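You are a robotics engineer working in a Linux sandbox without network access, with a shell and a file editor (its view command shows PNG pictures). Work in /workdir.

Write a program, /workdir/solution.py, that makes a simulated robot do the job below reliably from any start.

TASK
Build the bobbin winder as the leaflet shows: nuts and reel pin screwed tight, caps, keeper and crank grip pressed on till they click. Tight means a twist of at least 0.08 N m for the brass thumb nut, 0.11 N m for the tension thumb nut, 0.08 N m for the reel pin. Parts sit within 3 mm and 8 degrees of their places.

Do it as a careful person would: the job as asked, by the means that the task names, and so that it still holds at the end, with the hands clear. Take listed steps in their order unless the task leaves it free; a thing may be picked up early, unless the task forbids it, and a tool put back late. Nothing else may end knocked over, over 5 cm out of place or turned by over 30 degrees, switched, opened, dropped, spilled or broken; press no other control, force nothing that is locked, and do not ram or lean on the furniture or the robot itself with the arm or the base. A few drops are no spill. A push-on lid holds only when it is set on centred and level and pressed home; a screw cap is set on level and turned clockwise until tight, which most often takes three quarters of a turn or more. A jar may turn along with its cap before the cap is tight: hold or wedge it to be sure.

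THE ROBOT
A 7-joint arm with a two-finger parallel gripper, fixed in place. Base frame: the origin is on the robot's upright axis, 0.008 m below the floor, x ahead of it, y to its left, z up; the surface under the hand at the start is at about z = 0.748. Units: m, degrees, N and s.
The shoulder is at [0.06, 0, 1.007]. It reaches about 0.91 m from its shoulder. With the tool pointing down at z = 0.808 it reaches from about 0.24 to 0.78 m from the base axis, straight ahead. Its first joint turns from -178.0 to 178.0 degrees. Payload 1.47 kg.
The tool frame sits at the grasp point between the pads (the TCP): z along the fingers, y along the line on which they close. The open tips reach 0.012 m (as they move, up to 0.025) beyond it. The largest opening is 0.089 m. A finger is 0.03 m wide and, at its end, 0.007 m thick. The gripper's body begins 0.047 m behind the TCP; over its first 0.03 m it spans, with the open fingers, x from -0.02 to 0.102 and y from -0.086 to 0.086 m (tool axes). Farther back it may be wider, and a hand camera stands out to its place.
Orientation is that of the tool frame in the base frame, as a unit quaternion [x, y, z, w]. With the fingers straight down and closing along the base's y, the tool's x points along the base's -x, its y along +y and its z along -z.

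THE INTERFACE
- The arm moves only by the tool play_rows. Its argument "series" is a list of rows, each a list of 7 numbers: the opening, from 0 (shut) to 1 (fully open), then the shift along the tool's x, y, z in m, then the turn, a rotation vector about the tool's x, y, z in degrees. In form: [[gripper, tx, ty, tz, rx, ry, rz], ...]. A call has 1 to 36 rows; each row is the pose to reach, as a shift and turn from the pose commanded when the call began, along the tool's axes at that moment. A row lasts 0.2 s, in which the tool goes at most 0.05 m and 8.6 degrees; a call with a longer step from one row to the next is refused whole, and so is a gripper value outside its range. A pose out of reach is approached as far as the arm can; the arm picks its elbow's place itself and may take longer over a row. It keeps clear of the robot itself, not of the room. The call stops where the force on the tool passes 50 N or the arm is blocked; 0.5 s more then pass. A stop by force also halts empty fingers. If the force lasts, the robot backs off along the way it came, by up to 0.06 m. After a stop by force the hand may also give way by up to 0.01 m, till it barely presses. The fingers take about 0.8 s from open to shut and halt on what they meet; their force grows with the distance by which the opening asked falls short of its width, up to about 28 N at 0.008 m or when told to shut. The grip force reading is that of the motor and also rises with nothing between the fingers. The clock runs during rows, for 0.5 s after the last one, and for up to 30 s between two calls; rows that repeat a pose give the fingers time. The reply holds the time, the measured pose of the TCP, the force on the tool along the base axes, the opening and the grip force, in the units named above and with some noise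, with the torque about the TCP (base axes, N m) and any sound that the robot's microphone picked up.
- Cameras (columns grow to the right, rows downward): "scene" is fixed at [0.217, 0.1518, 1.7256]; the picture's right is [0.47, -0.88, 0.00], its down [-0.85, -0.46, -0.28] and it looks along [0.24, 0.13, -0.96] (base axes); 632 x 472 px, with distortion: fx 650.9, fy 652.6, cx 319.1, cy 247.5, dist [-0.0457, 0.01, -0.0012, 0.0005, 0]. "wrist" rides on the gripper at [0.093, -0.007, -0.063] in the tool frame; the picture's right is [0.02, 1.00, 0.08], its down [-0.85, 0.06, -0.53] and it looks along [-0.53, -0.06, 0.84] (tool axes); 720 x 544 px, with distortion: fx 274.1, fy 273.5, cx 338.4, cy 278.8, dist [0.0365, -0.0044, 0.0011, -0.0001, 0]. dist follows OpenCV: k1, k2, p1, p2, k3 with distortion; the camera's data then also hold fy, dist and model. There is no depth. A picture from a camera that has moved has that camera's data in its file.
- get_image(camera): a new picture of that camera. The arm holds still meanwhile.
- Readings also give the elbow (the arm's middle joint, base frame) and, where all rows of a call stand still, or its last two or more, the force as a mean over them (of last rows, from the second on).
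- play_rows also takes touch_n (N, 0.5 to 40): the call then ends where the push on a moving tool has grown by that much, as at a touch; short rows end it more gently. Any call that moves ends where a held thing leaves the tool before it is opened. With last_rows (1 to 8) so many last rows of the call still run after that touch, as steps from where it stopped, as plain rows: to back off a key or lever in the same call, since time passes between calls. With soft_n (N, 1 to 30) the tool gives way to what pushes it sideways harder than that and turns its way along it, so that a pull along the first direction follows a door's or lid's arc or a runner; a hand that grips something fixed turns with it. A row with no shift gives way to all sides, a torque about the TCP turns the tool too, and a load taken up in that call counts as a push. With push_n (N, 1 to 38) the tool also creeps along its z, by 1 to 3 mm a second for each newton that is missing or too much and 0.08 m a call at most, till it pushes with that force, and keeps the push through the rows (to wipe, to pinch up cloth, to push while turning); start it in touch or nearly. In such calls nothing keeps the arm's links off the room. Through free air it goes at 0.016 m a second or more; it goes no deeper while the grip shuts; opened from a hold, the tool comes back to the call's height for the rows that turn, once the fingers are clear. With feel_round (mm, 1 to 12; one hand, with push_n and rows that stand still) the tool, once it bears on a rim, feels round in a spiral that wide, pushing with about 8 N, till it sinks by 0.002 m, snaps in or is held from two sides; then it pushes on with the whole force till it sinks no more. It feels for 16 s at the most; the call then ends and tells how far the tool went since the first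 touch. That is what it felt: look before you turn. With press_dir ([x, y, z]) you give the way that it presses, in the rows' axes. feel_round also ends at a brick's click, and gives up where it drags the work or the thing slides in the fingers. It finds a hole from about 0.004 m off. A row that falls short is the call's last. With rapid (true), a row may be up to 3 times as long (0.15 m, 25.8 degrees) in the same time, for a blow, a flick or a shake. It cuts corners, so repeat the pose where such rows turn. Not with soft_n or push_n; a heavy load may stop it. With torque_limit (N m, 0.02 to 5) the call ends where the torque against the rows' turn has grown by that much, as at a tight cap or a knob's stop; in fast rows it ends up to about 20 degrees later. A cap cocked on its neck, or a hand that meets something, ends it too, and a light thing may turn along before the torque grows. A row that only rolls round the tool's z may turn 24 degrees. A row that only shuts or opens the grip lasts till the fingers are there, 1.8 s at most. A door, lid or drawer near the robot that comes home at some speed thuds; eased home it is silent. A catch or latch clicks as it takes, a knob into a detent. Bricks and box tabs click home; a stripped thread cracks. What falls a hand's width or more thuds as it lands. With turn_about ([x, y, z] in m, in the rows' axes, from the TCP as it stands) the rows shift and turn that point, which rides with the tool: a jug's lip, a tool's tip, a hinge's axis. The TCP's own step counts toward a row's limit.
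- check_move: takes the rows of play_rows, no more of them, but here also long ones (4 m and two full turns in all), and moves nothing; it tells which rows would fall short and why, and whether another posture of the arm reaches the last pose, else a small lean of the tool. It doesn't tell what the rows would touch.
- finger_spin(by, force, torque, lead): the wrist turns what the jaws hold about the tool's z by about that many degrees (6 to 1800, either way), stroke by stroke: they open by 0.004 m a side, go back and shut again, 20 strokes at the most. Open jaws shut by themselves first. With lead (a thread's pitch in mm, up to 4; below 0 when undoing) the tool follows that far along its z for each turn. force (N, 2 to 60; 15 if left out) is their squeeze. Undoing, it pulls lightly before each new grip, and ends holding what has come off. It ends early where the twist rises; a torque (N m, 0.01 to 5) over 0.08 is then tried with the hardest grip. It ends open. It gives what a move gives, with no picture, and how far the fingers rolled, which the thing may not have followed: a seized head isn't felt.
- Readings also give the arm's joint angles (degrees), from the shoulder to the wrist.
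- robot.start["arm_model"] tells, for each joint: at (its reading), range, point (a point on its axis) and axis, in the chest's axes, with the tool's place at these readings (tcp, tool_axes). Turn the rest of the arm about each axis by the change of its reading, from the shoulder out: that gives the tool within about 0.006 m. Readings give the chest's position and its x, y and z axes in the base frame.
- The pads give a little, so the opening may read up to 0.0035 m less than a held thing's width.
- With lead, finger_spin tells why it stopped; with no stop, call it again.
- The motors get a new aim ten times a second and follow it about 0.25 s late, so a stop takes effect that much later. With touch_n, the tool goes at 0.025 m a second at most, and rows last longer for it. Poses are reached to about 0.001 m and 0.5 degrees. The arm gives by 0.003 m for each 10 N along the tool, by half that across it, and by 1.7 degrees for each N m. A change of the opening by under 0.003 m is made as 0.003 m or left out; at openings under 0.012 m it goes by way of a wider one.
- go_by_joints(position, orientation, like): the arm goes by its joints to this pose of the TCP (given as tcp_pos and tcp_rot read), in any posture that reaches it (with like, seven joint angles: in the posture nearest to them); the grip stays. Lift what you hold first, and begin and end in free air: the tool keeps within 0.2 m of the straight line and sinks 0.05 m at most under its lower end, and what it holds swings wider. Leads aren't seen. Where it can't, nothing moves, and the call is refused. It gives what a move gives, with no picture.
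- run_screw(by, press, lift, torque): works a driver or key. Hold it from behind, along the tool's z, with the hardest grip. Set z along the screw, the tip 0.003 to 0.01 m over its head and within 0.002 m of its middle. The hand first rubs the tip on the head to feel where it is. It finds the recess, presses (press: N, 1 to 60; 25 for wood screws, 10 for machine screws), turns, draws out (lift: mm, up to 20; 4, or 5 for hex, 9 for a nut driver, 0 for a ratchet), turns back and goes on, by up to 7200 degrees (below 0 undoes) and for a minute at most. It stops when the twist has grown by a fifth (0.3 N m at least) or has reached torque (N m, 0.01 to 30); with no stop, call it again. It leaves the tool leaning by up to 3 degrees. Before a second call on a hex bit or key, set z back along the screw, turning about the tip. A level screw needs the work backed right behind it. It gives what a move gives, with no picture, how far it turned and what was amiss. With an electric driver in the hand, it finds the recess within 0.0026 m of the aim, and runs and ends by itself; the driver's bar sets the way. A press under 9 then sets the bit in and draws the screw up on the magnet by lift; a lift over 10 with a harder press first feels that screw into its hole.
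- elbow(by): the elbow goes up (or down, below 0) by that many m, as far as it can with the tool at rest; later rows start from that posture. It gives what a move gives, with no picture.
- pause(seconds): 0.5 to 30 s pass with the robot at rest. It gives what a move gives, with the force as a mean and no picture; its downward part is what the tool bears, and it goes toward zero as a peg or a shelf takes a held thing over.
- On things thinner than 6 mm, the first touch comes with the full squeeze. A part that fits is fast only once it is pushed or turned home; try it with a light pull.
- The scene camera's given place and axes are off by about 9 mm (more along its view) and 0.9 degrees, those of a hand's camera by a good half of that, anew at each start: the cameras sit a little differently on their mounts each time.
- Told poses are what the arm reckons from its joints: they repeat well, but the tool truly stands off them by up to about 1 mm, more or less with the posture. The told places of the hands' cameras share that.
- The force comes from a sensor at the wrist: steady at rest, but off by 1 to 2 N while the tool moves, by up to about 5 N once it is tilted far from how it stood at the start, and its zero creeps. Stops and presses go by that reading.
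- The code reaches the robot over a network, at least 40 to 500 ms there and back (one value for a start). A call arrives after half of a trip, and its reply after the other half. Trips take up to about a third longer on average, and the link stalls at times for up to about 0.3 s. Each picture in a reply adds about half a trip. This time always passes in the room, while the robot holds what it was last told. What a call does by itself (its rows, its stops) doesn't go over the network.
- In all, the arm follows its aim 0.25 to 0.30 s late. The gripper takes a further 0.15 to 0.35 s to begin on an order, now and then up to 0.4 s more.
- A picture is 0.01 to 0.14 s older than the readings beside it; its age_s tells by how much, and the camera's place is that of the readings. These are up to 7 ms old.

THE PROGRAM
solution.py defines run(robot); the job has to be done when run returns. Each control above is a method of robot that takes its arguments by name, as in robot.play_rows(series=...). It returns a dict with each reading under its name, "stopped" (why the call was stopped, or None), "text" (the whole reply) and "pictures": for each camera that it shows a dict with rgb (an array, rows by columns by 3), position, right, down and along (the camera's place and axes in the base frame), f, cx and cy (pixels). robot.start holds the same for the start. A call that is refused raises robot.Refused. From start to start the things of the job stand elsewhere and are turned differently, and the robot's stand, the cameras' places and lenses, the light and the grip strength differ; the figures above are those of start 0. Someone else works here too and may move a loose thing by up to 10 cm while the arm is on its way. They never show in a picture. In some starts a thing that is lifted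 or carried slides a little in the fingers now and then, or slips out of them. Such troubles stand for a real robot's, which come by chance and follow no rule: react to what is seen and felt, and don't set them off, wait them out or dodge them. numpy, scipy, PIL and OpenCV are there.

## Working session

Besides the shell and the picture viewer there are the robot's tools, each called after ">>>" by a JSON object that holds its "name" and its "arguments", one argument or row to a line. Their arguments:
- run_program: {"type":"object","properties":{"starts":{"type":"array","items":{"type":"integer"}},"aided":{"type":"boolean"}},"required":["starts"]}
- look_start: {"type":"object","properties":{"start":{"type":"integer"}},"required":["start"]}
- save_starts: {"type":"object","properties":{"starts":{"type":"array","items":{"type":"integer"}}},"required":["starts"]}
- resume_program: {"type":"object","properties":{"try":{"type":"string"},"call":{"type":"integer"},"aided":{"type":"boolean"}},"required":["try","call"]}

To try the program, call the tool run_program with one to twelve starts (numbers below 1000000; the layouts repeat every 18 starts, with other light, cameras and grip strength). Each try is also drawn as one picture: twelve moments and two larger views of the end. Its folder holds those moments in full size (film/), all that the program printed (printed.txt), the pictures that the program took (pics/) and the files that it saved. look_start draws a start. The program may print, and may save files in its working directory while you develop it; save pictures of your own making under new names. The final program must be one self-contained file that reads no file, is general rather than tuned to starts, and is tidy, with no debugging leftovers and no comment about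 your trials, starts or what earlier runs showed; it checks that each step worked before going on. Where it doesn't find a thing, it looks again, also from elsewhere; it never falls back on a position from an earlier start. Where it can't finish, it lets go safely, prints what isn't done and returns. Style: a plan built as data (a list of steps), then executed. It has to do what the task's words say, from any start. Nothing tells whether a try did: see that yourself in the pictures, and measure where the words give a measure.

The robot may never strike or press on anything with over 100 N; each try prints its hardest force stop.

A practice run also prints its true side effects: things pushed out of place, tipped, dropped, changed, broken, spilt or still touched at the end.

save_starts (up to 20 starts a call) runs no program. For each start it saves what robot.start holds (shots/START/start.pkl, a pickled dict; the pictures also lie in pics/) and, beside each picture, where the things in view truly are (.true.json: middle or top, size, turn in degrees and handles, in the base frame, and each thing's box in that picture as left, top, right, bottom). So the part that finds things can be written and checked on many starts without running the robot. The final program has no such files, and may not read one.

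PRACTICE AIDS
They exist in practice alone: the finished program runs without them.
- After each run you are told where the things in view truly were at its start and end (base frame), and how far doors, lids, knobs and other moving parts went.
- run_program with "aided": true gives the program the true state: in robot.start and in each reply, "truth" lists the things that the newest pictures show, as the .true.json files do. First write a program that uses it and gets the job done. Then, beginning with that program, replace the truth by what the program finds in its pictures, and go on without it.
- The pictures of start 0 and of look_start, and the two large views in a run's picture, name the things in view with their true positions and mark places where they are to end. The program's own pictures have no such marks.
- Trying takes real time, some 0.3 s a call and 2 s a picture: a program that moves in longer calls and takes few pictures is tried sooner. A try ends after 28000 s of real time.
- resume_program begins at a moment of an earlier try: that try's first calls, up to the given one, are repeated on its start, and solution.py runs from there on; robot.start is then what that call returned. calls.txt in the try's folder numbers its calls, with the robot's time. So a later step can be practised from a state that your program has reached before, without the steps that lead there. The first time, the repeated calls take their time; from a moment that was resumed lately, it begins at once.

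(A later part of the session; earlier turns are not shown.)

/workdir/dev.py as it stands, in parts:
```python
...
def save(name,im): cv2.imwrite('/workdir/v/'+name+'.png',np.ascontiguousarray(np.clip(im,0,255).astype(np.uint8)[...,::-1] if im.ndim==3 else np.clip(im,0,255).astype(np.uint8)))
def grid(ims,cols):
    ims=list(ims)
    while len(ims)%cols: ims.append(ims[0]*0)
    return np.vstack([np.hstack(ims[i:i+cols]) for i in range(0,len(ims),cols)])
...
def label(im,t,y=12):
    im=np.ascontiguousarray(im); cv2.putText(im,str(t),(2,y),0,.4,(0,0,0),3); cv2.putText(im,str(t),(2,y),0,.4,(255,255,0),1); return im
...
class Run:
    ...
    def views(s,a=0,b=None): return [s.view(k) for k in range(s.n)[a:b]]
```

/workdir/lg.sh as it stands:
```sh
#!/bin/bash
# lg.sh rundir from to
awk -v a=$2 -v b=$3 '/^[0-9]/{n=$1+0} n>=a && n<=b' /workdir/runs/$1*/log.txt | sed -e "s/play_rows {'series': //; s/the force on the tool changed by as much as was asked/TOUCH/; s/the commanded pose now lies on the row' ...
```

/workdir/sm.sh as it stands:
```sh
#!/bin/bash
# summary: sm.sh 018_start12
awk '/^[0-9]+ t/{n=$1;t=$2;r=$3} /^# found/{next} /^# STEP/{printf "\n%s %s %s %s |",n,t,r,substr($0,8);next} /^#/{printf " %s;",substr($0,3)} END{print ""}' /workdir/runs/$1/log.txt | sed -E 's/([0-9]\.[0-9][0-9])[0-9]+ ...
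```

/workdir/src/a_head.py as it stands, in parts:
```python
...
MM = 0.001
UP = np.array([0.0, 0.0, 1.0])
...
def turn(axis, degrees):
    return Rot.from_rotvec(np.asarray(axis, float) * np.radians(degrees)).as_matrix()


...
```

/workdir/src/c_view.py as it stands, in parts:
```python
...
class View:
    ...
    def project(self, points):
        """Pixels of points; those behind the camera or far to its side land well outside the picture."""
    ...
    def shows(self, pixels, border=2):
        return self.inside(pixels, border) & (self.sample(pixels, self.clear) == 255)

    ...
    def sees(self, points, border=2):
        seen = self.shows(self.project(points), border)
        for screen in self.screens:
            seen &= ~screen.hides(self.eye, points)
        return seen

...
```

>>> {"name": "run_program", "arguments": {
  "starts": [18,19,20,22,23,24,25,27,29,31,32,33],
  "aided": true
}}

```text
start 18: the simulator could not run this start; take another

start 19: the program ran to its end; ended at 596 s after 256 calls; force stops 0; side effects: none; picture: runs/020_start19/film.png
truly, at the start (base frame, m): winder base middle [0.498, 0.259, 0.765], turned -140.0 degrees; spacer collar middle [0.252, 0.285, 0.743], turned -22.0 degrees; spacer collar middle [0.362, 0.294, 0.743], turned 131.0 degrees; spacer collar middle [0.484, 0.121, 0.743], turned 52.0 degrees; hand wheel middle [0.434, 0.396, 0.758], turned -81.0 degrees; idler wheel middle [0.275, 0.414, 0.752], turned 160.0 degrees; spindle pulley middle [0.351, 0.247, 0.755], turned -135.0 degrees; bobbin middle [0.595, 0.231, 0.745], turned -96.0 degrees; tension disc middle [0.582, 0.117, 0.754], turned 140.0 degrees; tension disc middle [0.632, 0.068, 0.754], turned 147.0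 degrees; tension spring middle [0.626, 0.34, 0.745], turned -24.0 degrees; felt washer middle [0.715, 0.153, 0.754], turned -27.0 degrees; thread reel middle [0.653, 0.294, 0.763], turned 38.0 degrees; brass thumb nut middle [0.541, 0.427, 0.745], turned -110.0 degrees; crank grip middle [0.416, 0.441, 0.752], turned 48.0 degrees; idler cap middle [0.493, 0.596, 0.745], turned 120.0 degrees
truly, at the end (base frame, m): winder base middle [0.497, 0.258, 0.765], turned -140.0 degrees; spacer collar middle [0.491, 0.253, 0.757], turned -53.0 degrees; spacer collar middle [0.513, 0.271, 0.757], turned 119.0 degrees; hand wheel middle [0.553, 0.304, 0.775], turned -139.0 degrees; idler wheel middle [0.513, 0.271, 0.769], turned -119.0 degrees; spindle pulley middle [0.491, 0.253, 0.778], turned -148.0 degrees; bobbin middle [0.595, 0.231, 0.745], turned -96.0 degrees; tension disc middle [0.582, 0.117, 0.754], turned 140.0 degrees; tension disc middle [0.632, 0.068, 0.754], turned 147.0 degrees; tension spring middle [0.626, 0.34, 0.745], turned -24.0 degrees; felt washer middle [0.715, 0.153, 0.754], turned -27.0 degrees; thread reel middle [0.653, 0.294, 0.763], turned 38.0 degrees; brass thumb nut middle [0.552, 0.304, 0.788], turned 62.0 degrees; crank grip middle [0.412, 0.442, 0.752], turned 172.0 degrees; bobbin keeper middle [0.583, -0.025, 0.746], turned 48.0 degrees; tension thumb nut middle [0.52, 0.08, 0.751], turned 92.0 degrees
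missing [] calls 51 cpu 77
idler cap: there is no free way for the hand
idler cap: there is no free way for the hand
idler cap: there is no free way for the hand
idler cap: there is no free way for the hand
idler cap: there is no free way for the hand
idler cap: there is no free way for the hand
FAILED the idler cap could not be fitted
real 1501 cpu 95

start 20: the program ran to its end; ended at 460 s after 181 calls; force stops 0; side effects: none; picture: runs/020_start20/film.png
truly, at the start (base frame, m): winder base middle [0.397, -0.285, 0.761], turned -95.0 degrees; spacer collar middle [0.313, -0.179, 0.74], turned 142.0 degrees; spacer collar middle [0.336, -0.145, 0.74], turned 101.0 degrees; spacer collar middle [0.26, -0.004, 0.743], turned -35.0 degrees; hand wheel middle [0.506, -0.029, 0.755], turned 101.0 degrees; idler wheel middle [0.49, -0.22, 0.743], turned -19.0 degrees; spindle pulley middle [0.317, -0.24, 0.751], turned 95.0 degrees; bobbin middle [0.269, -0.299, 0.742], turned 24.0 degrees; tension disc middle [0.288, -0.461, 0.75], turned -112.0 degrees; tension disc middle [0.286, -0.529, 0.75], turned -88.0 degrees; tension spring middle [0.304, -0.367, 0.742], turned 66.0 degrees; felt washer middle [0.4, -0.531, 0.75], turned 69.0 degrees; thread reel middle [0.229, -0.347, 0.759], turned 69.0 degrees; brass thumb nut middle [0.477, -0.38, 0.741], turned -114.0 degrees; crank grip middle [0.237, -0.244, 0.743], turned -87.0 degrees; idler cap middle [0.221, -0.025, 0.742], turned -54.0 degrees
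truly, at the end (base frame, m): winder base middle [0.397, -0.285, 0.761], turned -95.0 degrees; spacer collar middle [0.402, -0.217, 0.753], turned -169.0 degrees; spacer collar middle [0.398, -0.266, 0.753], turned 106.0 degrees; spacer collar middle [0.26, -0.004, 0.743], turned -35.0 degrees; hand wheel middle [0.506, -0.029, 0.755], turned 101.0 degrees; idler wheel middle [0.49, -0.22, 0.743], turned -19.0 degrees; spindle pulley middle [0.317, -0.24, 0.751], turned 95.0 degrees; bobbin middle [0.269, -0.299, 0.742], turned 24.0 degrees; tension disc middle [0.288, -0.461, 0.75], turned -112.0 degrees; tension disc middle [0.286, -0.529, 0.75], turned -88.0 degrees; tension spring middle [0.304, -0.367, 0.742], turned 66.0 degrees; felt washer middle [0.4, -0.531, 0.75], turned 69.0 degrees; thread reel middle [0.229, -0.347, 0.759], turned 69.0 degrees; brass thumb nut middle [0.477, -0.38, 0.741], turned -114.0 degrees; crank grip middle [0.237, -0.244, 0.743], turned -87.0 degrees; idler cap middle [0.221, -0.025, 0.742], turned -54.0 degrees
missing [] calls 61 cpu 86
spacer collar: the hand can't get at the spacer collar
spacer collar: the hand can't get at the spacer collar
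spacer collar: the hand can't get at the spacer collar
spacer collar: the hand can't get at the spacer collar
spacer collar: the hand can't get at the spacer collar
spacer collar: the hand can't get at the spacer collar
FAILED the spacer collar could not be fitted
real 1204 cpu 116

start 22: the program ran to its end; ended at 190 s after 89 calls; force stops 0; side effects: none; picture: runs/020_start22/film.png
truly, at the start (base frame, m): winder base middle [0.448, 0.26, 0.765], turned 53.0 degrees; spacer collar middle [0.258, 0.378, 0.75], turned -43.0 degrees; spacer collar middle [0.44, 0.613, 0.744], turned 143.0 degrees; spacer collar middle [0.219, 0.359, 0.744], turned 90.0 degrees; hand wheel middle [0.47, 0.669, 0.753], turned 141.0 degrees; idler wheel middle [0.526, 0.403, 0.747], turned -170.0 degrees; spindle pulley middle [0.192, 0.435, 0.756], turned 54.0 degrees; bobbin middle [0.375, 0.435, 0.752], turned 138.0 degrees; tension disc middle [0.565, 0.125, 0.754], turned 126.0 degrees; tension disc middle [0.608, 0.075, 0.754], turned 143.0 degrees; tension spring middle [0.329, 0.325, 0.746], turned -46.0 degrees; felt washer middle [0.693, 0.147, 0.755], turned -56.0 degrees; thread reel middle [0.588, 0.361, 0.763], turned 156.0 degrees; brass thumb nut middle [0.487, 0.448, 0.746], turned 105.0 degrees; crank grip middle [0.239, 0.323, 0.747], turned -132.0 degrees; idler cap middle [0.648, 0.3, 0.746], turned -147.0 degrees
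truly, at the end (base frame, m): winder base middle [0.448, 0.26, 0.765], turned 53.0 degrees; spacer collar middle [0.408, 0.206, 0.758], turned -157.0 degrees; spacer collar middle [0.44, 0.613, 0.744], turned 143.0 degrees; spacer collar middle [0.437, 0.245, 0.758], turned 93.0 degrees; hand wheel middle [0.47, 0.669, 0.753], turned 141.0 degrees; idler wheel middle [0.526, 0.403, 0.747], turned -170.0 degrees; spindle pulley middle [0.192, 0.435, 0.756], turned 54.0 degrees; bobbin middle [0.375, 0.435, 0.752], turned 138.0 degrees; tension disc middle [0.565, 0.125, 0.754], turned 126.0 degrees; tension disc middle [0.608, 0.075, 0.754], turned 143.0 degrees; tension spring middle [0.329, 0.325, 0.746], turned -46.0 degrees; thread reel middle [0.588, 0.361, 0.763], turned 156.0 degrees; brass thumb nut middle [0.487, 0.448, 0.746], turned 105.0 degrees; crank grip middle [0.239, 0.323, 0.747], turned -132.0 degrees; idler cap middle [0.648, 0.3, 0.746], turned -147.0 degrees; bobbin keeper middle [0.491, 0.046, 0.747], turned -141.0 degrees
missing [] calls 51 cpu 77
spacer collar: there is no free way for the hand
spacer collar: there is no free way for the hand
spacer collar: there is no free way for the hand
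spacer collar: there is no free way for the hand
spacer collar: there is no free way for the hand
spacer collar: there is no free way for the hand
FAILED the spacer collar could not be fitted
real 971 cpu 90

start 23: the program ran to its end; ended at 1943 s after 820 calls; force stops 1, the hardest at 53 N; side effects: none; picture: runs/020_start23/film.png
truly, at the start (base frame, m): winder base middle [0.473, 0.189, 0.76], turned -51.0 degrees; spacer collar middle [0.314, 0.302, 0.746], turned 46.0 degrees; spacer collar middle [0.379, 0.158, 0.74], turned -134.0 degrees; spacer collar middle [0.261, 0.272, 0.746], turned -64.0 degrees; hand wheel middle [0.318, 0.402, 0.754], turned -71.0 degrees; idler wheel middle [0.494, 0.287, 0.743], turned -139.0 degrees; spindle pulley middle [0.336, 0.27, 0.757], turned 127.0 degrees; bobbin middle [0.58, -0.097, 0.747], turned -149.0 degrees; tension disc middle [0.571, 0.007, 0.75], turned -59.0 degrees; tension disc middle [0.611, -0.043, 0.75], turned -38.0 degrees; tension spring middle [0.744, 0.051, 0.748], turned 72.0 degrees; felt washer middle [0.695, 0.028, 0.75], turned 142.0 degrees; thread reel middle [0.584, 0.187, 0.758], turned 117.0 degrees; brass thumb nut middle [0.411, 0.408, 0.747], turned 108.0 degrees; crank grip middle [0.398, 0.463, 0.749], turned 111.0 degrees; idler cap middle [0.372, 0.103, 0.742], turned 103.0 degrees
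truly, at the end (base frame, m): winder base middle [0.473, 0.185, 0.76], turned -52.0 degrees; spacer collar middle [0.478, 0.179, 0.753], turned -94.0 degrees; hand wheel middle [0.433, 0.237, 0.769], turned -52.0 degrees; idler wheel middle [0.461, 0.199, 0.763], turned -140.0 degrees; spindle pulley middle [0.478, 0.179, 0.772], turned 97.0 degrees; bobbin middle [0.478, 0.179, 0.773], turned 158.0 degrees; tension disc middle [0.486, 0.139, 0.758], turned -19.0 degrees; tension disc middle [0.486, 0.139, 0.761], turned -19.0 degrees; tension spring middle [0.485, 0.14, 0.768], turned 104.0 degrees; thread reel middle [0.533, 0.13, 0.792], turned 115.0 degrees; brass thumb nut middle [0.433, 0.237, 0.781], turned 164.0 degrees; crank grip middle [0.446, 0.22, 0.778], turned -56.0 degrees; idler cap middle [0.462, 0.199, 0.776], turned 111.0 degrees; bobbin keeper middle [0.478, 0.179, 0.785], turned 140.0 degrees; tension thumb nut middle [0.487, 0.139, 0.779], turned 113.0 degrees; reel cap middle [0.534, 0.13, 0.82], turned 64.0 degrees
missing [] calls 70 cpu 89
crank grip: the hand can't get at the crank grip
crank grip: the hand can't get at the crank grip
crank grip: the hand can't get at the crank grip
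crank grip: the hand can't get at the crank grip
crank grip: the hand can't get at the crank grip
DONE
real 3691 cpu 147

start 24: the program ran to its end; ended at 1700 s after 713 calls; force stops 0; side effects: none; picture: runs/020_start24/film.png
truly, at the start (base frame, m): winder base middle [0.494, 0.296, 0.757], turned -47.0 degrees; spacer collar middle [0.595, 0.087, 0.742], turned 142.0 degrees; spacer collar middle [0.497, 0.441, 0.735], turned 12.0 degrees; spacer collar middle [0.274, 0.252, 0.741], turned 17.0 degrees; hand wheel middle [0.35, 0.487, 0.751], turned 143.0 degrees; idler wheel middle [0.357, 0.275, 0.738], turned -45.0 degrees; spindle pulley middle [0.494, 0.135, 0.748], turned 32.0 degrees; bobbin middle [0.804, 0.242, 0.737], turned 53.0 degrees; tension disc middle [0.571, 0.108, 0.746], turned -35.0 degrees; tension disc middle [0.628, 0.069, 0.746], turned 154.0 degrees; tension spring middle [0.236, 0.338, 0.743], turned -52.0 degrees; felt washer middle [0.694, 0.167, 0.747], turned -26.0 degrees; thread reel middle [0.429, 0.223, 0.755], turned 133.0 degrees; brass thumb nut middle [0.59, 0.325, 0.737], turned -14.0 degrees; crank grip middle [0.404, 0.597, 0.738], turned -139.0 degrees; idler cap middle [0.302, 0.424, 0.743], turned -121.0 degrees
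truly, at the end (base frame, m): winder base middle [0.494, 0.295, 0.757], turned -47.0 degrees; spacer collar middle [0.5, 0.289, 0.75], turned 135.0 degrees; hand wheel middle [0.445, 0.348, 0.767], turned -47.0 degrees; idler wheel middle [0.481, 0.31, 0.761], turned -32.0 degrees; spindle pulley middle [0.5, 0.289, 0.77], turned 35.0 degrees; bobbin middle [0.5, 0.289, 0.772], turned -33.0 degrees; tension disc middle [0.514, 0.247, 0.755], turned -23.0 degrees; tension disc middle [0.515, 0.247, 0.758], turned 167.0 degrees; tension spring middle [0.515, 0.247, 0.766], turned -89.0 degrees; thread reel middle [0.566, 0.243, 0.792], turned 126.0 degrees; brass thumb nut middle [0.445, 0.348, 0.781], turned 27.0 degrees; crank grip middle [0.461, 0.331, 0.777], turned -75.0 degrees; idler cap middle [0.48, 0.31, 0.775], turned -118.0 degrees; bobbin keeper middle [0.5, 0.289, 0.785], turned 38.0 degrees; tension thumb nut middle [0.514, 0.247, 0.778], turned -152.0 degrees; reel cap middle [0.566, 0.243, 0.823], turned -80.0 degrees
missing [] calls 52 cpu 77
crank grip: there is no free way for the hand
crank grip: there is no free way for the hand
crank grip: there is no free way for the hand
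DONE
real 3375 cpu 125

start 25: the program ran to its end; ended at 452 s after 224 calls; force stops 0; side effects: none; picture: runs/020_start25/film.png
truly, at the start (base frame, m): winder base middle [0.48, 0.21, 0.773], turned -81.0 degrees; spacer collar middle [0.396, 0.109, 0.751], turned 54.0 degrees; spacer collar middle [0.373, 0.323, 0.751], turned -52.0 degrees; spacer collar middle [0.391, 0.257, 0.751], turned 44.0 degrees; hand wheel middle [0.463, 0.436, 0.767], turned 45.0 degrees; idler wheel middle [0.347, 0.385, 0.76], turned 80.0 degrees; spindle pulley middle [0.273, 0.147, 0.764], turned -79.0 degrees; bobbin middle [0.357, 0.185, 0.753], turned 43.0 degrees; tension disc middle [0.38, 0.033, 0.762], turned 102.0 degrees; tension disc middle [0.381, -0.038, 0.762], turned -71.0 degrees; tension spring middle [0.333, 0.098, 0.753], turned 176.0 degrees; felt washer middle [0.501, -0.035, 0.763], turned 117.0 degrees; thread reel middle [0.672, -0.025, 0.771], turned -70.0 degrees; brass thumb nut middle [0.44, 0.38, 0.759], turned 161.0 degrees; crank grip middle [0.304, 0.233, 0.754], turned 94.0 degrees; idler cap middle [0.307, 0.153, 0.753], turned 100.0 degrees
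truly, at the end (base frame, m): winder base middle [0.48, 0.21, 0.773], turned -81.0 degrees; hand wheel middle [0.469, 0.282, 0.783], turned -81.0 degrees; idler wheel middle [0.477, 0.23, 0.777], turned 19.0 degrees; spindle pulley middle [0.482, 0.201, 0.786], turned -10.0 degrees; bobbin middle [0.357, 0.185, 0.753], turned 43.0 degrees; tension spring middle [0.333, 0.098, 0.753], turned 176.0 degrees; felt washer middle [0.501, -0.035, 0.763], turned 117.0 degrees; thread reel middle [0.672, -0.025, 0.771], turned -70.0 degrees; brass thumb nut middle [0.588, 0.285, 0.753], turned -18.0 degrees; crank grip middle [0.304, 0.233, 0.754], turned 94.0 degrees; idler cap middle [0.307, 0.153, 0.753], turned 100.0 degrees; bobbin keeper middle [0.558, 0.242, 0.754], turned 101.0 degrees; tension thumb nut middle [0.483, -0.001, 0.759], turned 161.0 degrees; reel pin middle [0.584, 0.05, 0.792], turned -98.0 degrees; reel cap middle [0.571, 0.303, 0.753], turned -175.0 degrees; winder leaflet middle [0.676, 0.233, 0.89], turned -87.0 degrees
missing [] calls 51 cpu 23
brass thumb nut: the brass thumb nut was lost while it was turned
brass thumb nut: the hand was stopped as it rose (stopped in row 3: the held thing left the tool; the commanded pose is now the measured one)
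brass thumb nut: the hand can't get at the brass thumb nut
brass thumb nut: the hand can't get at the brass thumb nut
brass thumb nut: the hand can't get at the brass thumb nut
brass thumb nut: the hand can't get at the brass thumb nut
FAILED the brass thumb nut could not be fitted
real 1238 cpu 108

start 27: the program ran to its end; ended at 1085 s after 433 calls; force stops 2, the hardest at 80 N; side effects: none; picture: runs/020_start27/film.png
truly, at the start (base frame, m): winder base middle [0.45, 0.29, 0.769], turned -49.0 degrees; spacer collar middle [0.42, 0.092, 0.748], turned 120.0 degrees; spacer collar middle [0.302, 0.239, 0.748], turned -93.0 degrees; spacer collar middle [0.509, 0.355, 0.748], turned 154.0 degrees; hand wheel middle [0.322, 0.473, 0.762], turned -100.0 degrees; idler wheel middle [0.261, 0.396, 0.757], turned 99.0 degrees; spindle pulley middle [0.224, 0.469, 0.76], turned 63.0 degrees; bobbin middle [0.748, 0.196, 0.75], turned 68.0 degrees; tension disc middle [0.523, 0.067, 0.758], turned 130.0 degrees; tension disc middle [0.572, 0.027, 0.758], turned -22.0 degrees; tension spring middle [0.319, 0.203, 0.75], turned 143.0 degrees; felt washer middle [0.641, 0.112, 0.759], turned 152.0 degrees; thread reel middle [0.607, 0.152, 0.772], turned 120.0 degrees; brass thumb nut middle [0.13, 0.316, 0.755], turned -175.0 degrees; crank grip middle [0.22, 0.379, 0.757], turned -71.0 degrees; idler cap middle [0.226, 0.416, 0.756], turned 175.0 degrees
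truly, at the end (base frame, m): winder base middle [0.45, 0.29, 0.769], turned -48.0 degrees; spacer collar middle [0.455, 0.283, 0.762], turned 131.0 degrees; hand wheel middle [0.406, 0.339, 0.777], turned -53.0 degrees; idler wheel middle [0.438, 0.303, 0.772], turned 41.0 degrees; spindle pulley middle [0.455, 0.284, 0.78], turned 54.0 degrees; bobbin middle [0.748, 0.196, 0.75], turned 68.0 degrees; tension disc middle [0.523, 0.067, 0.758], turned 130.0 degrees; tension disc middle [0.572, 0.027, 0.758], turned -22.0 degrees; tension spring middle [0.319, 0.203, 0.75], turned 143.0 degrees; felt washer middle [0.641, 0.112, 0.759], turned 152.0 degrees; thread reel middle [0.607, 0.152, 0.772], turned 120.0 degrees; brass thumb nut middle [0.406, 0.339, 0.79], turned -168.0 degrees; crank grip middle [0.419, 0.322, 0.787], turned 100.0 degrees; idler cap middle [0.438, 0.303, 0.784], turned 146.0 degrees; bobbin keeper middle [0.54, 0.175, 0.751], turned 177.0 degrees; tension thumb nut middle [0.361, 0.247, 0.75], turned 18.0 degrees
missing ['crank grip'] calls 68 cpu 84
bobbin: there is no free way for the hand
bobbin: there is no free way for the hand
bobbin: there is no free way for the hand
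bobbin: there is no free way for the hand
bobbin: there is no free way for the hand
bobbin: there is no free way for the hand
FAILED the bobbin could not be fitted
real 2036 cpu 116

start 29: the program ran to its end; ended at 2093 s after 964 calls; force stops 0; side effects: bw base is still touched; picture: runs/020_start29/film.png
truly, at the start (base frame, m): winder base middle [0.481, 0.236, 0.77], turned -41.0 degrees; spacer collar middle [0.461, 0.375, 0.748], turned 97.0 degrees; spacer collar middle [0.216, 0.391, 0.751], turned -109.0 degrees; spacer collar middle [0.199, 0.266, 0.748], turned 168.0 degrees; hand wheel middle [0.289, 0.225, 0.76], turned 143.0 degrees; idler wheel middle [0.329, 0.143, 0.751], turned -63.0 degrees; spindle pulley middle [0.348, 0.332, 0.766], turned -58.0 degrees; bobbin middle [0.413, 0.09, 0.749], turned 127.0 degrees; tension disc middle [0.538, 0.05, 0.758], turned 146.0 degrees; tension disc middle [0.589, 0.002, 0.758], turned -38.0 degrees; tension spring middle [0.44, 0.126, 0.75], turned -163.0 degrees; felt washer middle [0.669, 0.089, 0.759], turned 155.0 degrees; thread reel middle [0.534, 0.308, 0.768], turned -88.0 degrees; brass thumb nut middle [0.373, 0.186, 0.749], turned -27.0 degrees; crank grip middle [0.284, 0.32, 0.756], turned -54.0 degrees; idler cap middle [0.595, 0.146, 0.756], turned -34.0 degrees
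truly, at the end (base frame, m): winder base middle [0.481, 0.235, 0.77], turned -41.0 degrees; hand wheel middle [0.426, 0.283, 0.779], turned -42.0 degrees; idler wheel middle [0.466, 0.248, 0.773], turned 6.0 degrees; spindle pulley middle [0.487, 0.23, 0.782], turned -78.0 degrees; bobbin middle [0.487, 0.23, 0.784], turned -153.0 degrees; tension disc middle [0.506, 0.189, 0.768], turned -145.0 degrees; tension disc middle [0.505, 0.19, 0.771], turned 4.0 degrees; tension spring middle [0.505, 0.187, 0.778], turned -143.0 degrees; felt washer middle [0.669, 0.089, 0.759], turned 155.0 degrees; thread reel middle [0.534, 0.308, 0.768], turned -88.0 degrees; brass thumb nut middle [0.427, 0.282, 0.793], turned 179.0 degrees; crank grip middle [0.444, 0.267, 0.79], turned -159.0 degrees; idler cap middle [0.466, 0.248, 0.787], turned -6.0 degrees; bobbin keeper middle [0.487, 0.23, 0.797], turned 15.0 degrees; tension thumb nut middle [0.482, 0.202, 0.763], turned 16.0 degrees; reel pin middle [0.656, 0.164, 0.788], turned 17.0 degrees
missing [] calls 87 cpu 129
tension thumb nut: the tension thumb nut was lost while it was turned
tension thumb nut: the hand was stopped as it rose (stopped in row 2: the held thing left the tool; the commanded pose is now the measured one)
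tension thumb nut: the tension thumb nut was lost while it was turned
tension thumb nut: the tension thumb nut was not found
tension thumb nut: the tension thumb nut was not found
tension thumb nut: the tension thumb nut was lost while it was turned
FAILED the tension thumb nut could not be fitted
real 3036 cpu 237

start 31: the simulator could not run this start; take another

start 32: the program ran to its end; ended at 483 s after 177 calls; force stops 0; side effects: none; picture: runs/020_start32/film.png
truly, at the start (base frame, m): winder base middle [0.442, -0.176, 0.758], turned -85.0 degrees; spacer collar middle [0.26, 0.09, 0.742], turned 9.0 degrees; spacer collar middle [0.296, -0.172, 0.736], turned -12.0 degrees; spacer collar middle [0.37, 0.096, 0.742], turned -4.0 degrees; hand wheel middle [0.513, 0.079, 0.751], turned -46.0 degrees; idler wheel middle [0.301, -0.038, 0.745], turned 176.0 degrees; spindle pulley middle [0.239, -0.184, 0.749], turned 38.0 degrees; bobbin middle [0.326, -0.214, 0.738], turned -79.0 degrees; tension disc middle [0.345, -0.358, 0.747], turned 99.0 degrees; tension disc middle [0.35, -0.429, 0.747], turned 84.0 degrees; tension spring middle [0.555, -0.408, 0.744], turned -2.0 degrees; felt washer middle [0.471, -0.417, 0.748], turned -90.0 degrees; thread reel middle [0.321, -0.294, 0.756], turned 120.0 degrees; brass thumb nut middle [0.362, -0.171, 0.738], turned 94.0 degrees; crank grip middle [0.352, -0.112, 0.739], turned 55.0 degrees; idler cap middle [0.264, -0.094, 0.738], turned -126.0 degrees
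truly, at the end (base frame, m): winder base middle [0.442, -0.176, 0.758], turned -85.0 degrees; spacer collar middle [0.436, -0.103, 0.751], turned 24.0 degrees; spacer collar middle [0.44, -0.156, 0.751], turned -39.0 degrees; hand wheel middle [0.471, 0.031, 0.751], turned -50.0 degrees; spindle pulley middle [0.442, -0.185, 0.771], turned 43.0 degrees; bobbin middle [0.326, -0.214, 0.738], turned -79.0 degrees; tension disc middle [0.345, -0.358, 0.747], turned 99.0 degrees; tension disc middle [0.35, -0.429, 0.747], turned 84.0 degrees; tension spring middle [0.555, -0.408, 0.744], turned -2.0 degrees; felt washer middle [0.471, -0.417, 0.748], turned -90.0 degrees; thread reel middle [0.321, -0.294, 0.756], turned 120.0 degrees; brass thumb nut middle [0.362, -0.171, 0.738], turned 94.0 degrees; crank grip middle [0.352, -0.112, 0.739], turned 55.0 degrees; idler cap middle [0.264, -0.094, 0.738], turned -126.0 degrees; bobbin keeper middle [0.513, -0.408, 0.745], turned -171.0 degrees; tension thumb nut middle [0.521, -0.189, 0.738], turned -4.0 degrees
missing [] calls 72 cpu 91
hand wheel: the crank pin was not seen
hand wheel: the crank pin was not seen
hand wheel: the crank pin was not seen
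hand wheel: the crank pin was not seen
hand wheel: the crank pin was not seen
hand wheel: the crank pin was not seen
FAILED the hand wheel could not be fitted
real 1178 cpu 97

start 33: the program ran to its end; ended at 522 s after 196 calls; force stops 13, the hardest at 79 N; side effects: none; picture: runs/020_start33/film.png
truly, at the start (base frame, m): winder base middle [0.448, -0.083, 0.758], turned -19.0 degrees; spacer collar middle [0.381, 0.093, 0.743], turned -173.0 degrees; spacer collar middle [0.375, 0.121, 0.743], turned -172.0 degrees; spacer collar middle [0.505, 0.207, 0.737], turned 127.0 degrees; hand wheel middle [0.516, 0.134, 0.751], turned 129.0 degrees; idler wheel middle [0.658, 0.179, 0.74], turned 30.0 degrees; spindle pulley middle [0.557, 0.029, 0.749], turned 93.0 degrees; bobbin middle [0.37, -0.191, 0.739], turned 175.0 degrees; tension disc middle [0.389, -0.274, 0.747], turned -95.0 degrees; tension disc middle [0.39, -0.341, 0.747], turned 98.0 degrees; tension spring middle [0.3, -0.066, 0.739], turned -139.0 degrees; felt washer middle [0.504, -0.339, 0.748], turned 99.0 degrees; thread reel middle [0.459, -0.347, 0.762], turned 15.0 degrees; brass thumb nut middle [0.56, -0.021, 0.738], turned 176.0 degrees; crank grip middle [0.291, 0.184, 0.74], turned -95.0 degrees; idler cap middle [0.543, -0.187, 0.739], turned 131.0 degrees
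truly, at the end (base frame, m): winder base middle [0.448, -0.083, 0.758], turned -19.0 degrees; spacer collar middle [0.43, -0.077, 0.751], turned 140.0 degrees; hand wheel middle [0.384, -0.06, 0.767], turned -17.0 degrees; idler wheel middle [0.722, 0.177, 0.74], turned 23.0 degrees; spindle pulley middle [0.457, -0.085, 0.77], turned 145.0 degrees; bobbin middle [0.37, -0.191, 0.739], turned 175.0 degrees; tension disc middle [0.389, -0.274, 0.747], turned -95.0 degrees; tension disc middle [0.39, -0.341, 0.747], turned 98.0 degrees; tension spring middle [0.3, -0.066, 0.739], turned -139.0 degrees; felt washer middle [0.504, -0.339, 0.748], turned 99.0 degrees; thread reel middle [0.459, -0.347, 0.762], turned 15.0 degrees; brass thumb nut middle [0.56, -0.021, 0.738], turned 176.0 degrees; idler cap middle [0.543, -0.187, 0.739], turned 131.0 degrees; bobbin keeper middle [0.646, -0.37, 0.739], turned -49.0 degrees; tension thumb nut middle [0.412, -0.192, 0.738], turned 134.0 degrees; reel pin middle [0.565, -0.291, 0.776], turned -136.0 degrees
missing [] calls 69 cpu 95
idler wheel: the hand can't get at the idler wheel
idler wheel: the arm stopped short (stopped in row 8: the force on the tool passed its limit at 50 N (the readings are from after the stop); the commanded pose is now the measured one)
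idler wheel: the arm stopped short (stopped in row 5: the force on the tool passed its limit at 59 N (the readings are from after the stop); the commanded pose is now the measured one)
idler wheel: the arm stopped short (stopped in row 5: the force on the tool passed its limit at 59 N (the readings are from after the stop); the commanded pose is now the measured one)
idler wheel: the arm stopped short (stopped in row 5: the force on the tool passed its limit at 50 N (the readings are from after the stop); the commanded pose is now the measured one)
idler wheel: the arm stopped short (stopped in row 5: the force on the tool passed its limit at 50 N (the readings are from after the stop); the commanded pose is now the measured one)
FAILED the idler wheel could not be fitted
real 1240 cpu 101
```

```bash
cd /workdir
for s in 23 27 33; do echo == $s; grep -n "passed its limit" runs/020_start$s/log.txt | grep -v '#' | cut -d: -f2 | cut -d' ' -f1 | tr '\n' ' '; done; echo; ./sm.sh 020_start33 | tail -1 | cut -c1-300
```

```text
== 23
402 == 27
40 349 == 33
54 55 56 60 163 164 165 176 181 184 188 192 196 
159 t443 r1186 idler wheel | TROUBLE the hand can't get at the idler wheel; TROUBLE the arm stopped short (stopped in row 8: the force on the tool passed its limit at 50 N (the readings are from after the stop); the commanded pose is now the measured one); TROUBLE the arm stopped short (stopped in r
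```

```bash
cd /workdir && ./lg.sh 020_start33 53 56 190; ./lg.sh 020_start33 162 163 190; echo; ./lg.sh 020_start27 38 40 190; ./lg.sh 020_start27 347 349 190; echo; ./lg.sh 020_start23 399 402 190; ls runs/020_start33/film | tr '\n' ' '
```

```text
53 t143 r903 (36,[1.0,.2925,-.2335,-.0586,-11.6565,7.7458,108.8267])} [.3604,-.0825,.8459] F [-.1,.2,-.2] T [-.04,-.03,-.01] w .0887 .2 
54 t151 r908 (34,[1.0,.1534,-.4076,.0723,-19.0653,6.7749,67.8108])} [.6286,.2225,.8502] F [-1.5,-.4,.8] T [.05,-.17,.04] w .0865 2.3  stops so far: 1,the hardest at 63 N stopped in row 33: t
55 t154 r910 (5,[1.0,-.0339,-.0036,.0372,2.0141,.2405,-15.9691])} [.6322,.2393,.8459] F [-3.3,-.6,.7] T [.03,-.29,.04] w .0885 .1  stops so far: 2,the hardest at 63 N stopped in row 5: the f
56 t156 r911 (6,[1.0,-.0453,-.0274,.0399,-5.542,.803,12.7167])} [.6325,.2529,.8472] F [-4.2,.6,2.2] T [-.03,-.49,.11] w .0872 2.3  stops so far: 3,the hardest at 74 N stopped in row 4: the f
162 t447 r1189 (2,[1.0,.0,.0,.0,.0,.0,.0])} [.3829,-.0598,.8572] F [.0,.2,-.2] T [-.04,.0,-.01] w .0887 .1 mean force: [.04,.24,-.17]  stops so far: 4,the hardest at 74 N
163 t453 r1193 (24,[1.0,.0789,.4134,.0055,-.1933,.1714,-25.5384])} [.6691,.23,.8769] F [-.2,.8,-.6] T [-.11,.01,-.02] w .0887 .1  stops so far: 5,the hardest at 74 N stopped in row 24: the f

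38 t76 r63 (8,[1.0,.0884,.079,-.0001,.081,.081,.1621])} [.4359,.3703,.8646] F [-.2,.1,.1] T [-.01,-.03,-.01] w .0889 .0 
39 PIC 16
40 t84 r69 (36,[1.0,.2352,-.0923,-.0009,-.1222,.0161,-75.3241])} [.326,.585,.8654] F [-.8,-1.7,-.2] T [.1,-.06,.01] w .0889 .1  stops so far: 1,the hardest at 50 N stopped in row 36: the for
347 t879 r1811 (8,[1.0,.0889,.0796,.0001,-.081,.081,.081])} [.4354,.3714,.8652] F [-.4,-.1,-.1] T [.01,-.05,-.03] w .0889 .0  stops so far: 1,the hardest at 50 N
348 PIC 66
349 t888 r1817 (36,[1.0,.2348,-.0901,.0001,.1221,-.0161,-74.919])} [.328,.5886,.8661] F [-.5,-1.2,-.2] T [.14,-.04,-.04] w .0889 .5  stops so far: 2,the hardest at 80 N stopped in row 36: th

399 t937 r1801 (2,[1.0,.0,.0,.0,.0,.0,.0])} [.4515,.2337,.8612] F [-.7,-.3,.2] T [.06,-.1,.01] w .0888 .1 mean force: [-.69,-.39,.19] 
400 t942 r1803 (19,[1.0,-.2312,.2259,.0031,.2746,.0195,-74.8992])} [.3727,.542,.8579] F [-6.3,-17.8,4.0] T [1.49,-.72,-.64] w .088 .1 
401 t943 r1804 (1,[1.0,-.0047,-.0019,-.0004,-2.0819,.366,-1.3067])} [.3722,.5421,.8587] F [-11.4,-32.2,7.3] T [2.66,-1.28,-1.15] w .0876 .1 
402 t944 r1805 (4,[1.0,-.0032,-.0104,.0007,-1.5915,.9189,13.8424])} [.3662,.548,.8637] F [-5.0,-11.6,3.7] T [.94,-.58,-.6] w .0888 .1  stops so far: 1,the hardest at 53 N stopped in row 4: t
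00_0s.png 01_18s.png 02_47s.png 03_69s.png 04_90s.png 05_143s.png 06_176s.png 07_253s.png 08_303s.png 09_358s.png 10_447s.png 11_522s.png 
```

View /workdir/runs/020_start33/film.png

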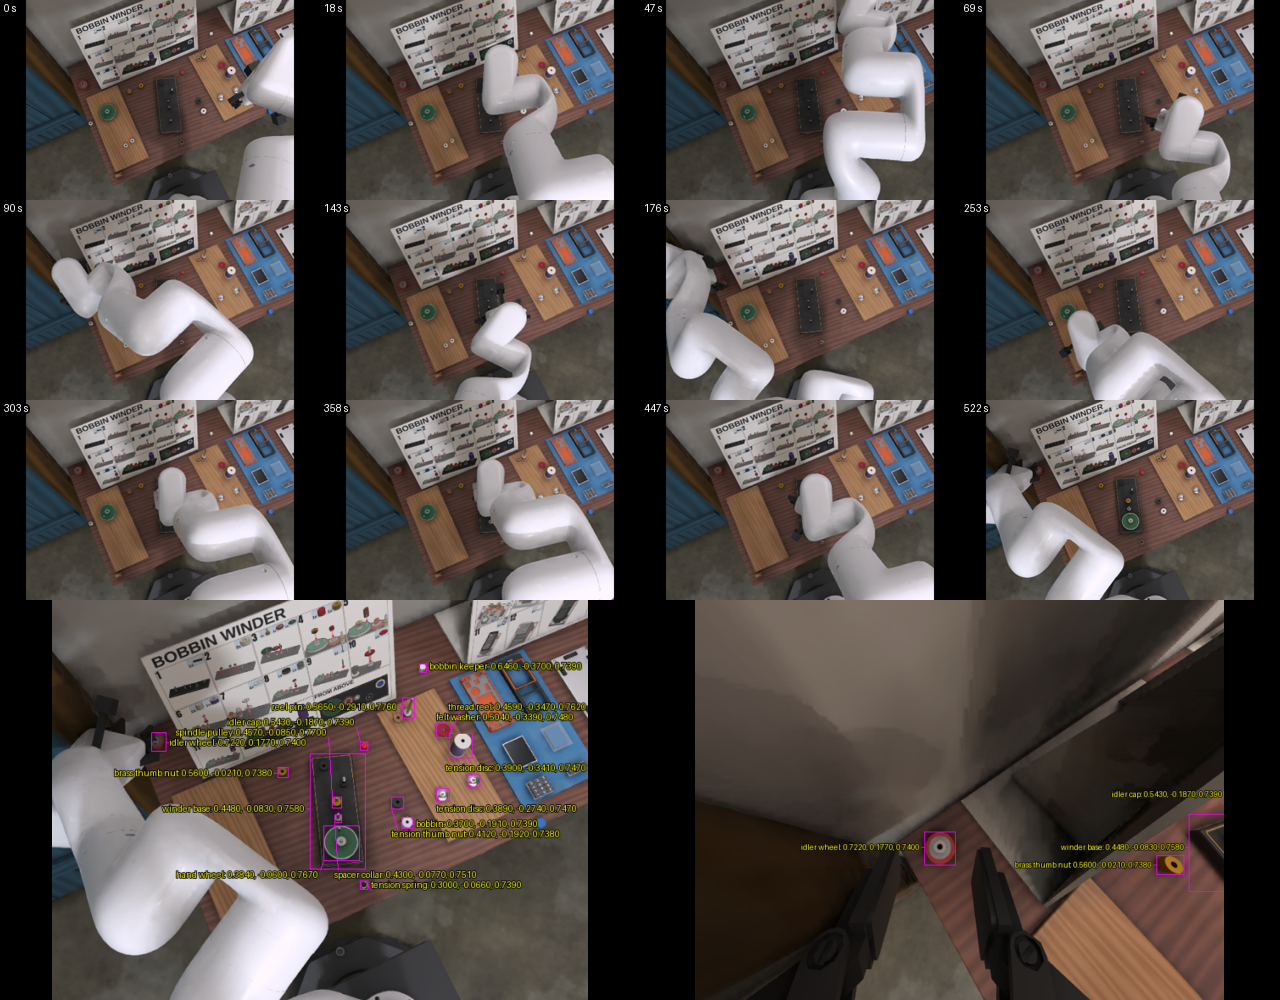

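```bash
cd /workdir && cat > t15.py <<'E'
from dev import *
ims=[]
for s in (33,27,23):
    r=Run(20,s); lf=r.stands[0]; A=turn(UP,lf.heading)
    loc=lambda p:(np.array(p)-lf.foot)@A
    print(s,'heading %.1f'%lf.heading,'robot',loc([0.06,0,lf.foot[2]])[:2]*1e3,tuple(lf)[2:])
    if s==33:
        last=None
        for t in r.d['shots']:
            for x in t['truth']:
                if x['name']=='idler wheel' and x['centre']!=last: last=x['centre']; print(t['n'],last,loc(last)*1e3)
        print([loc(p)*1e3 for p in ([.6286,.2225,.85],[.6322,.2393,.846],[.6325,.2529,.847],[.6691,.23,.877])])
    if s==27: print(loc([.326,.585,.8654])*1e3)
    if s==23: print(loc([.3727,.542,.858])*1e3)
    tgt=lf.foot+A@[0.03,.36,0]
    vs=[v for v in r.views(0,26) if v.shows(v.project(tgt[None]),30)[0] and v.sees(tgt[None])[0]]
    vs.sort(key=lambda v:np.linalg.norm(v.eye-tgt))
    for v in vs[:3] if s!=23 else []:
        d,a=np.mgrid[250:-300:-1.5,650:50:-1.5]; P=lf.foot+np.dstack([d,a,0*d])*MM@A.T
        im=cv2.remap(v.rgb,v.project(P).astype(np.float32),None,cv2.INTER_LINEAR); im=(255*(im/255.)**.55).astype(np.uint8)
        for g in range(-200,201,100):
            for h in range(100,601,100): cv2.circle(im,(int((650-h)/1.5),int((250-g)/1.5)),2,(255,255,0) if (g,h)!=(0,300) else (255,0,0),-1)
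        e=loc(v.eye)*1e3; cv2.circle(im,(int((650-e[1])/1.5),int((250-e[0])/1.5)),4,(0,255,0),-1)
        ims.append(label(im,'%d eye %d %d %d'%(s,*e)))
save('a',grid(ims,3))
E
python3 t15.py; cat src/f_table.py | sed -n 1,32p
```

```text
33 heading -0.5 robot [-552.16   79.52] (np.float64(0.2110000000000002),)
2 [0.658, 0.179, 0.74] [ 44.33 263.51   7.2 ]
62 [0.722, 0.177, 0.74] [108.34 262.04   7.2 ]
[array([ 14.56, 306.76, 117.2 ]), array([ 18.02, 323.59, 113.2 ]), array([ 18.21, 337.19, 114.2 ]), array([ 55. , 314.6, 144.2])]
27 heading 48.3 robot [-597.76   97.24] (np.float64(0.2150000000000002),)
[ 15.86 288.19 120.88]
23 heading 43.3 robot [-598.68  154.25] (np.float64(0.20350000000000018),)
[  0.46 334.76 121.62]


class Stand(namedtuple("Stand", "foot heading half_width")):
    """A leaflet leaning back on its stand: the middle of its lower edge, the heading in which one faces it, half its width."""
    LEAN, DEPTH, HEIGHT = np.radians(18.0), 0.145, 0.315

    def local(self, points):
        """How far points are in front of the sheet, behind its lower edge, beyond its sides, and above the table."""
        deep, along, high = np.moveaxis((points - self.foot) @ turn(UP, self.heading), -1, 0)
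        return high * np.sin(self.LEAN) - deep * np.cos(self.LEAN), deep, np.abs(along) - self.half_width, high

    def distance(self, points):
        front, deep, beyond, high = self.local(points)
        gaps = np.stack([np.maximum(front, deep - self.DEPTH), beyond, high - self.HEIGHT])
        return np.linalg.norm(np.maximum(gaps, 0), axis=0) + np.minimum(gaps.max(0), 0)

    def hides(self, eye, points):
        near, far = self.local(eye)[0], self.local(points)[0]
        share = np.abs(near) / (np.abs(near) + np.abs(far) + 1e-9)
        _, _, beyond, high = self.local(eye + share[..., None] * (points - eye))
        return (near * far < 0) & (beyond < 0) & (high < self.HEIGHT)


def paper_edges(views, middle, half_size):
    """A function that tells how strong a step from table to paper is along lines, given by heading, distances and stations."""
    chart = Chart(middle, 0.0, (half_size, half_size), 1.5 * MM)
    layers = []
    for view in views:
        colours, shown = view.from_above(chart.points)
        layers.append(np.ma.masked_array(colours.min(-1) - 0.5 * np.ptp(colours, axis=-1), ~shown))
    pale = np.ma.median(np.ma.stack(layers), 0).filled(np.nan)
```

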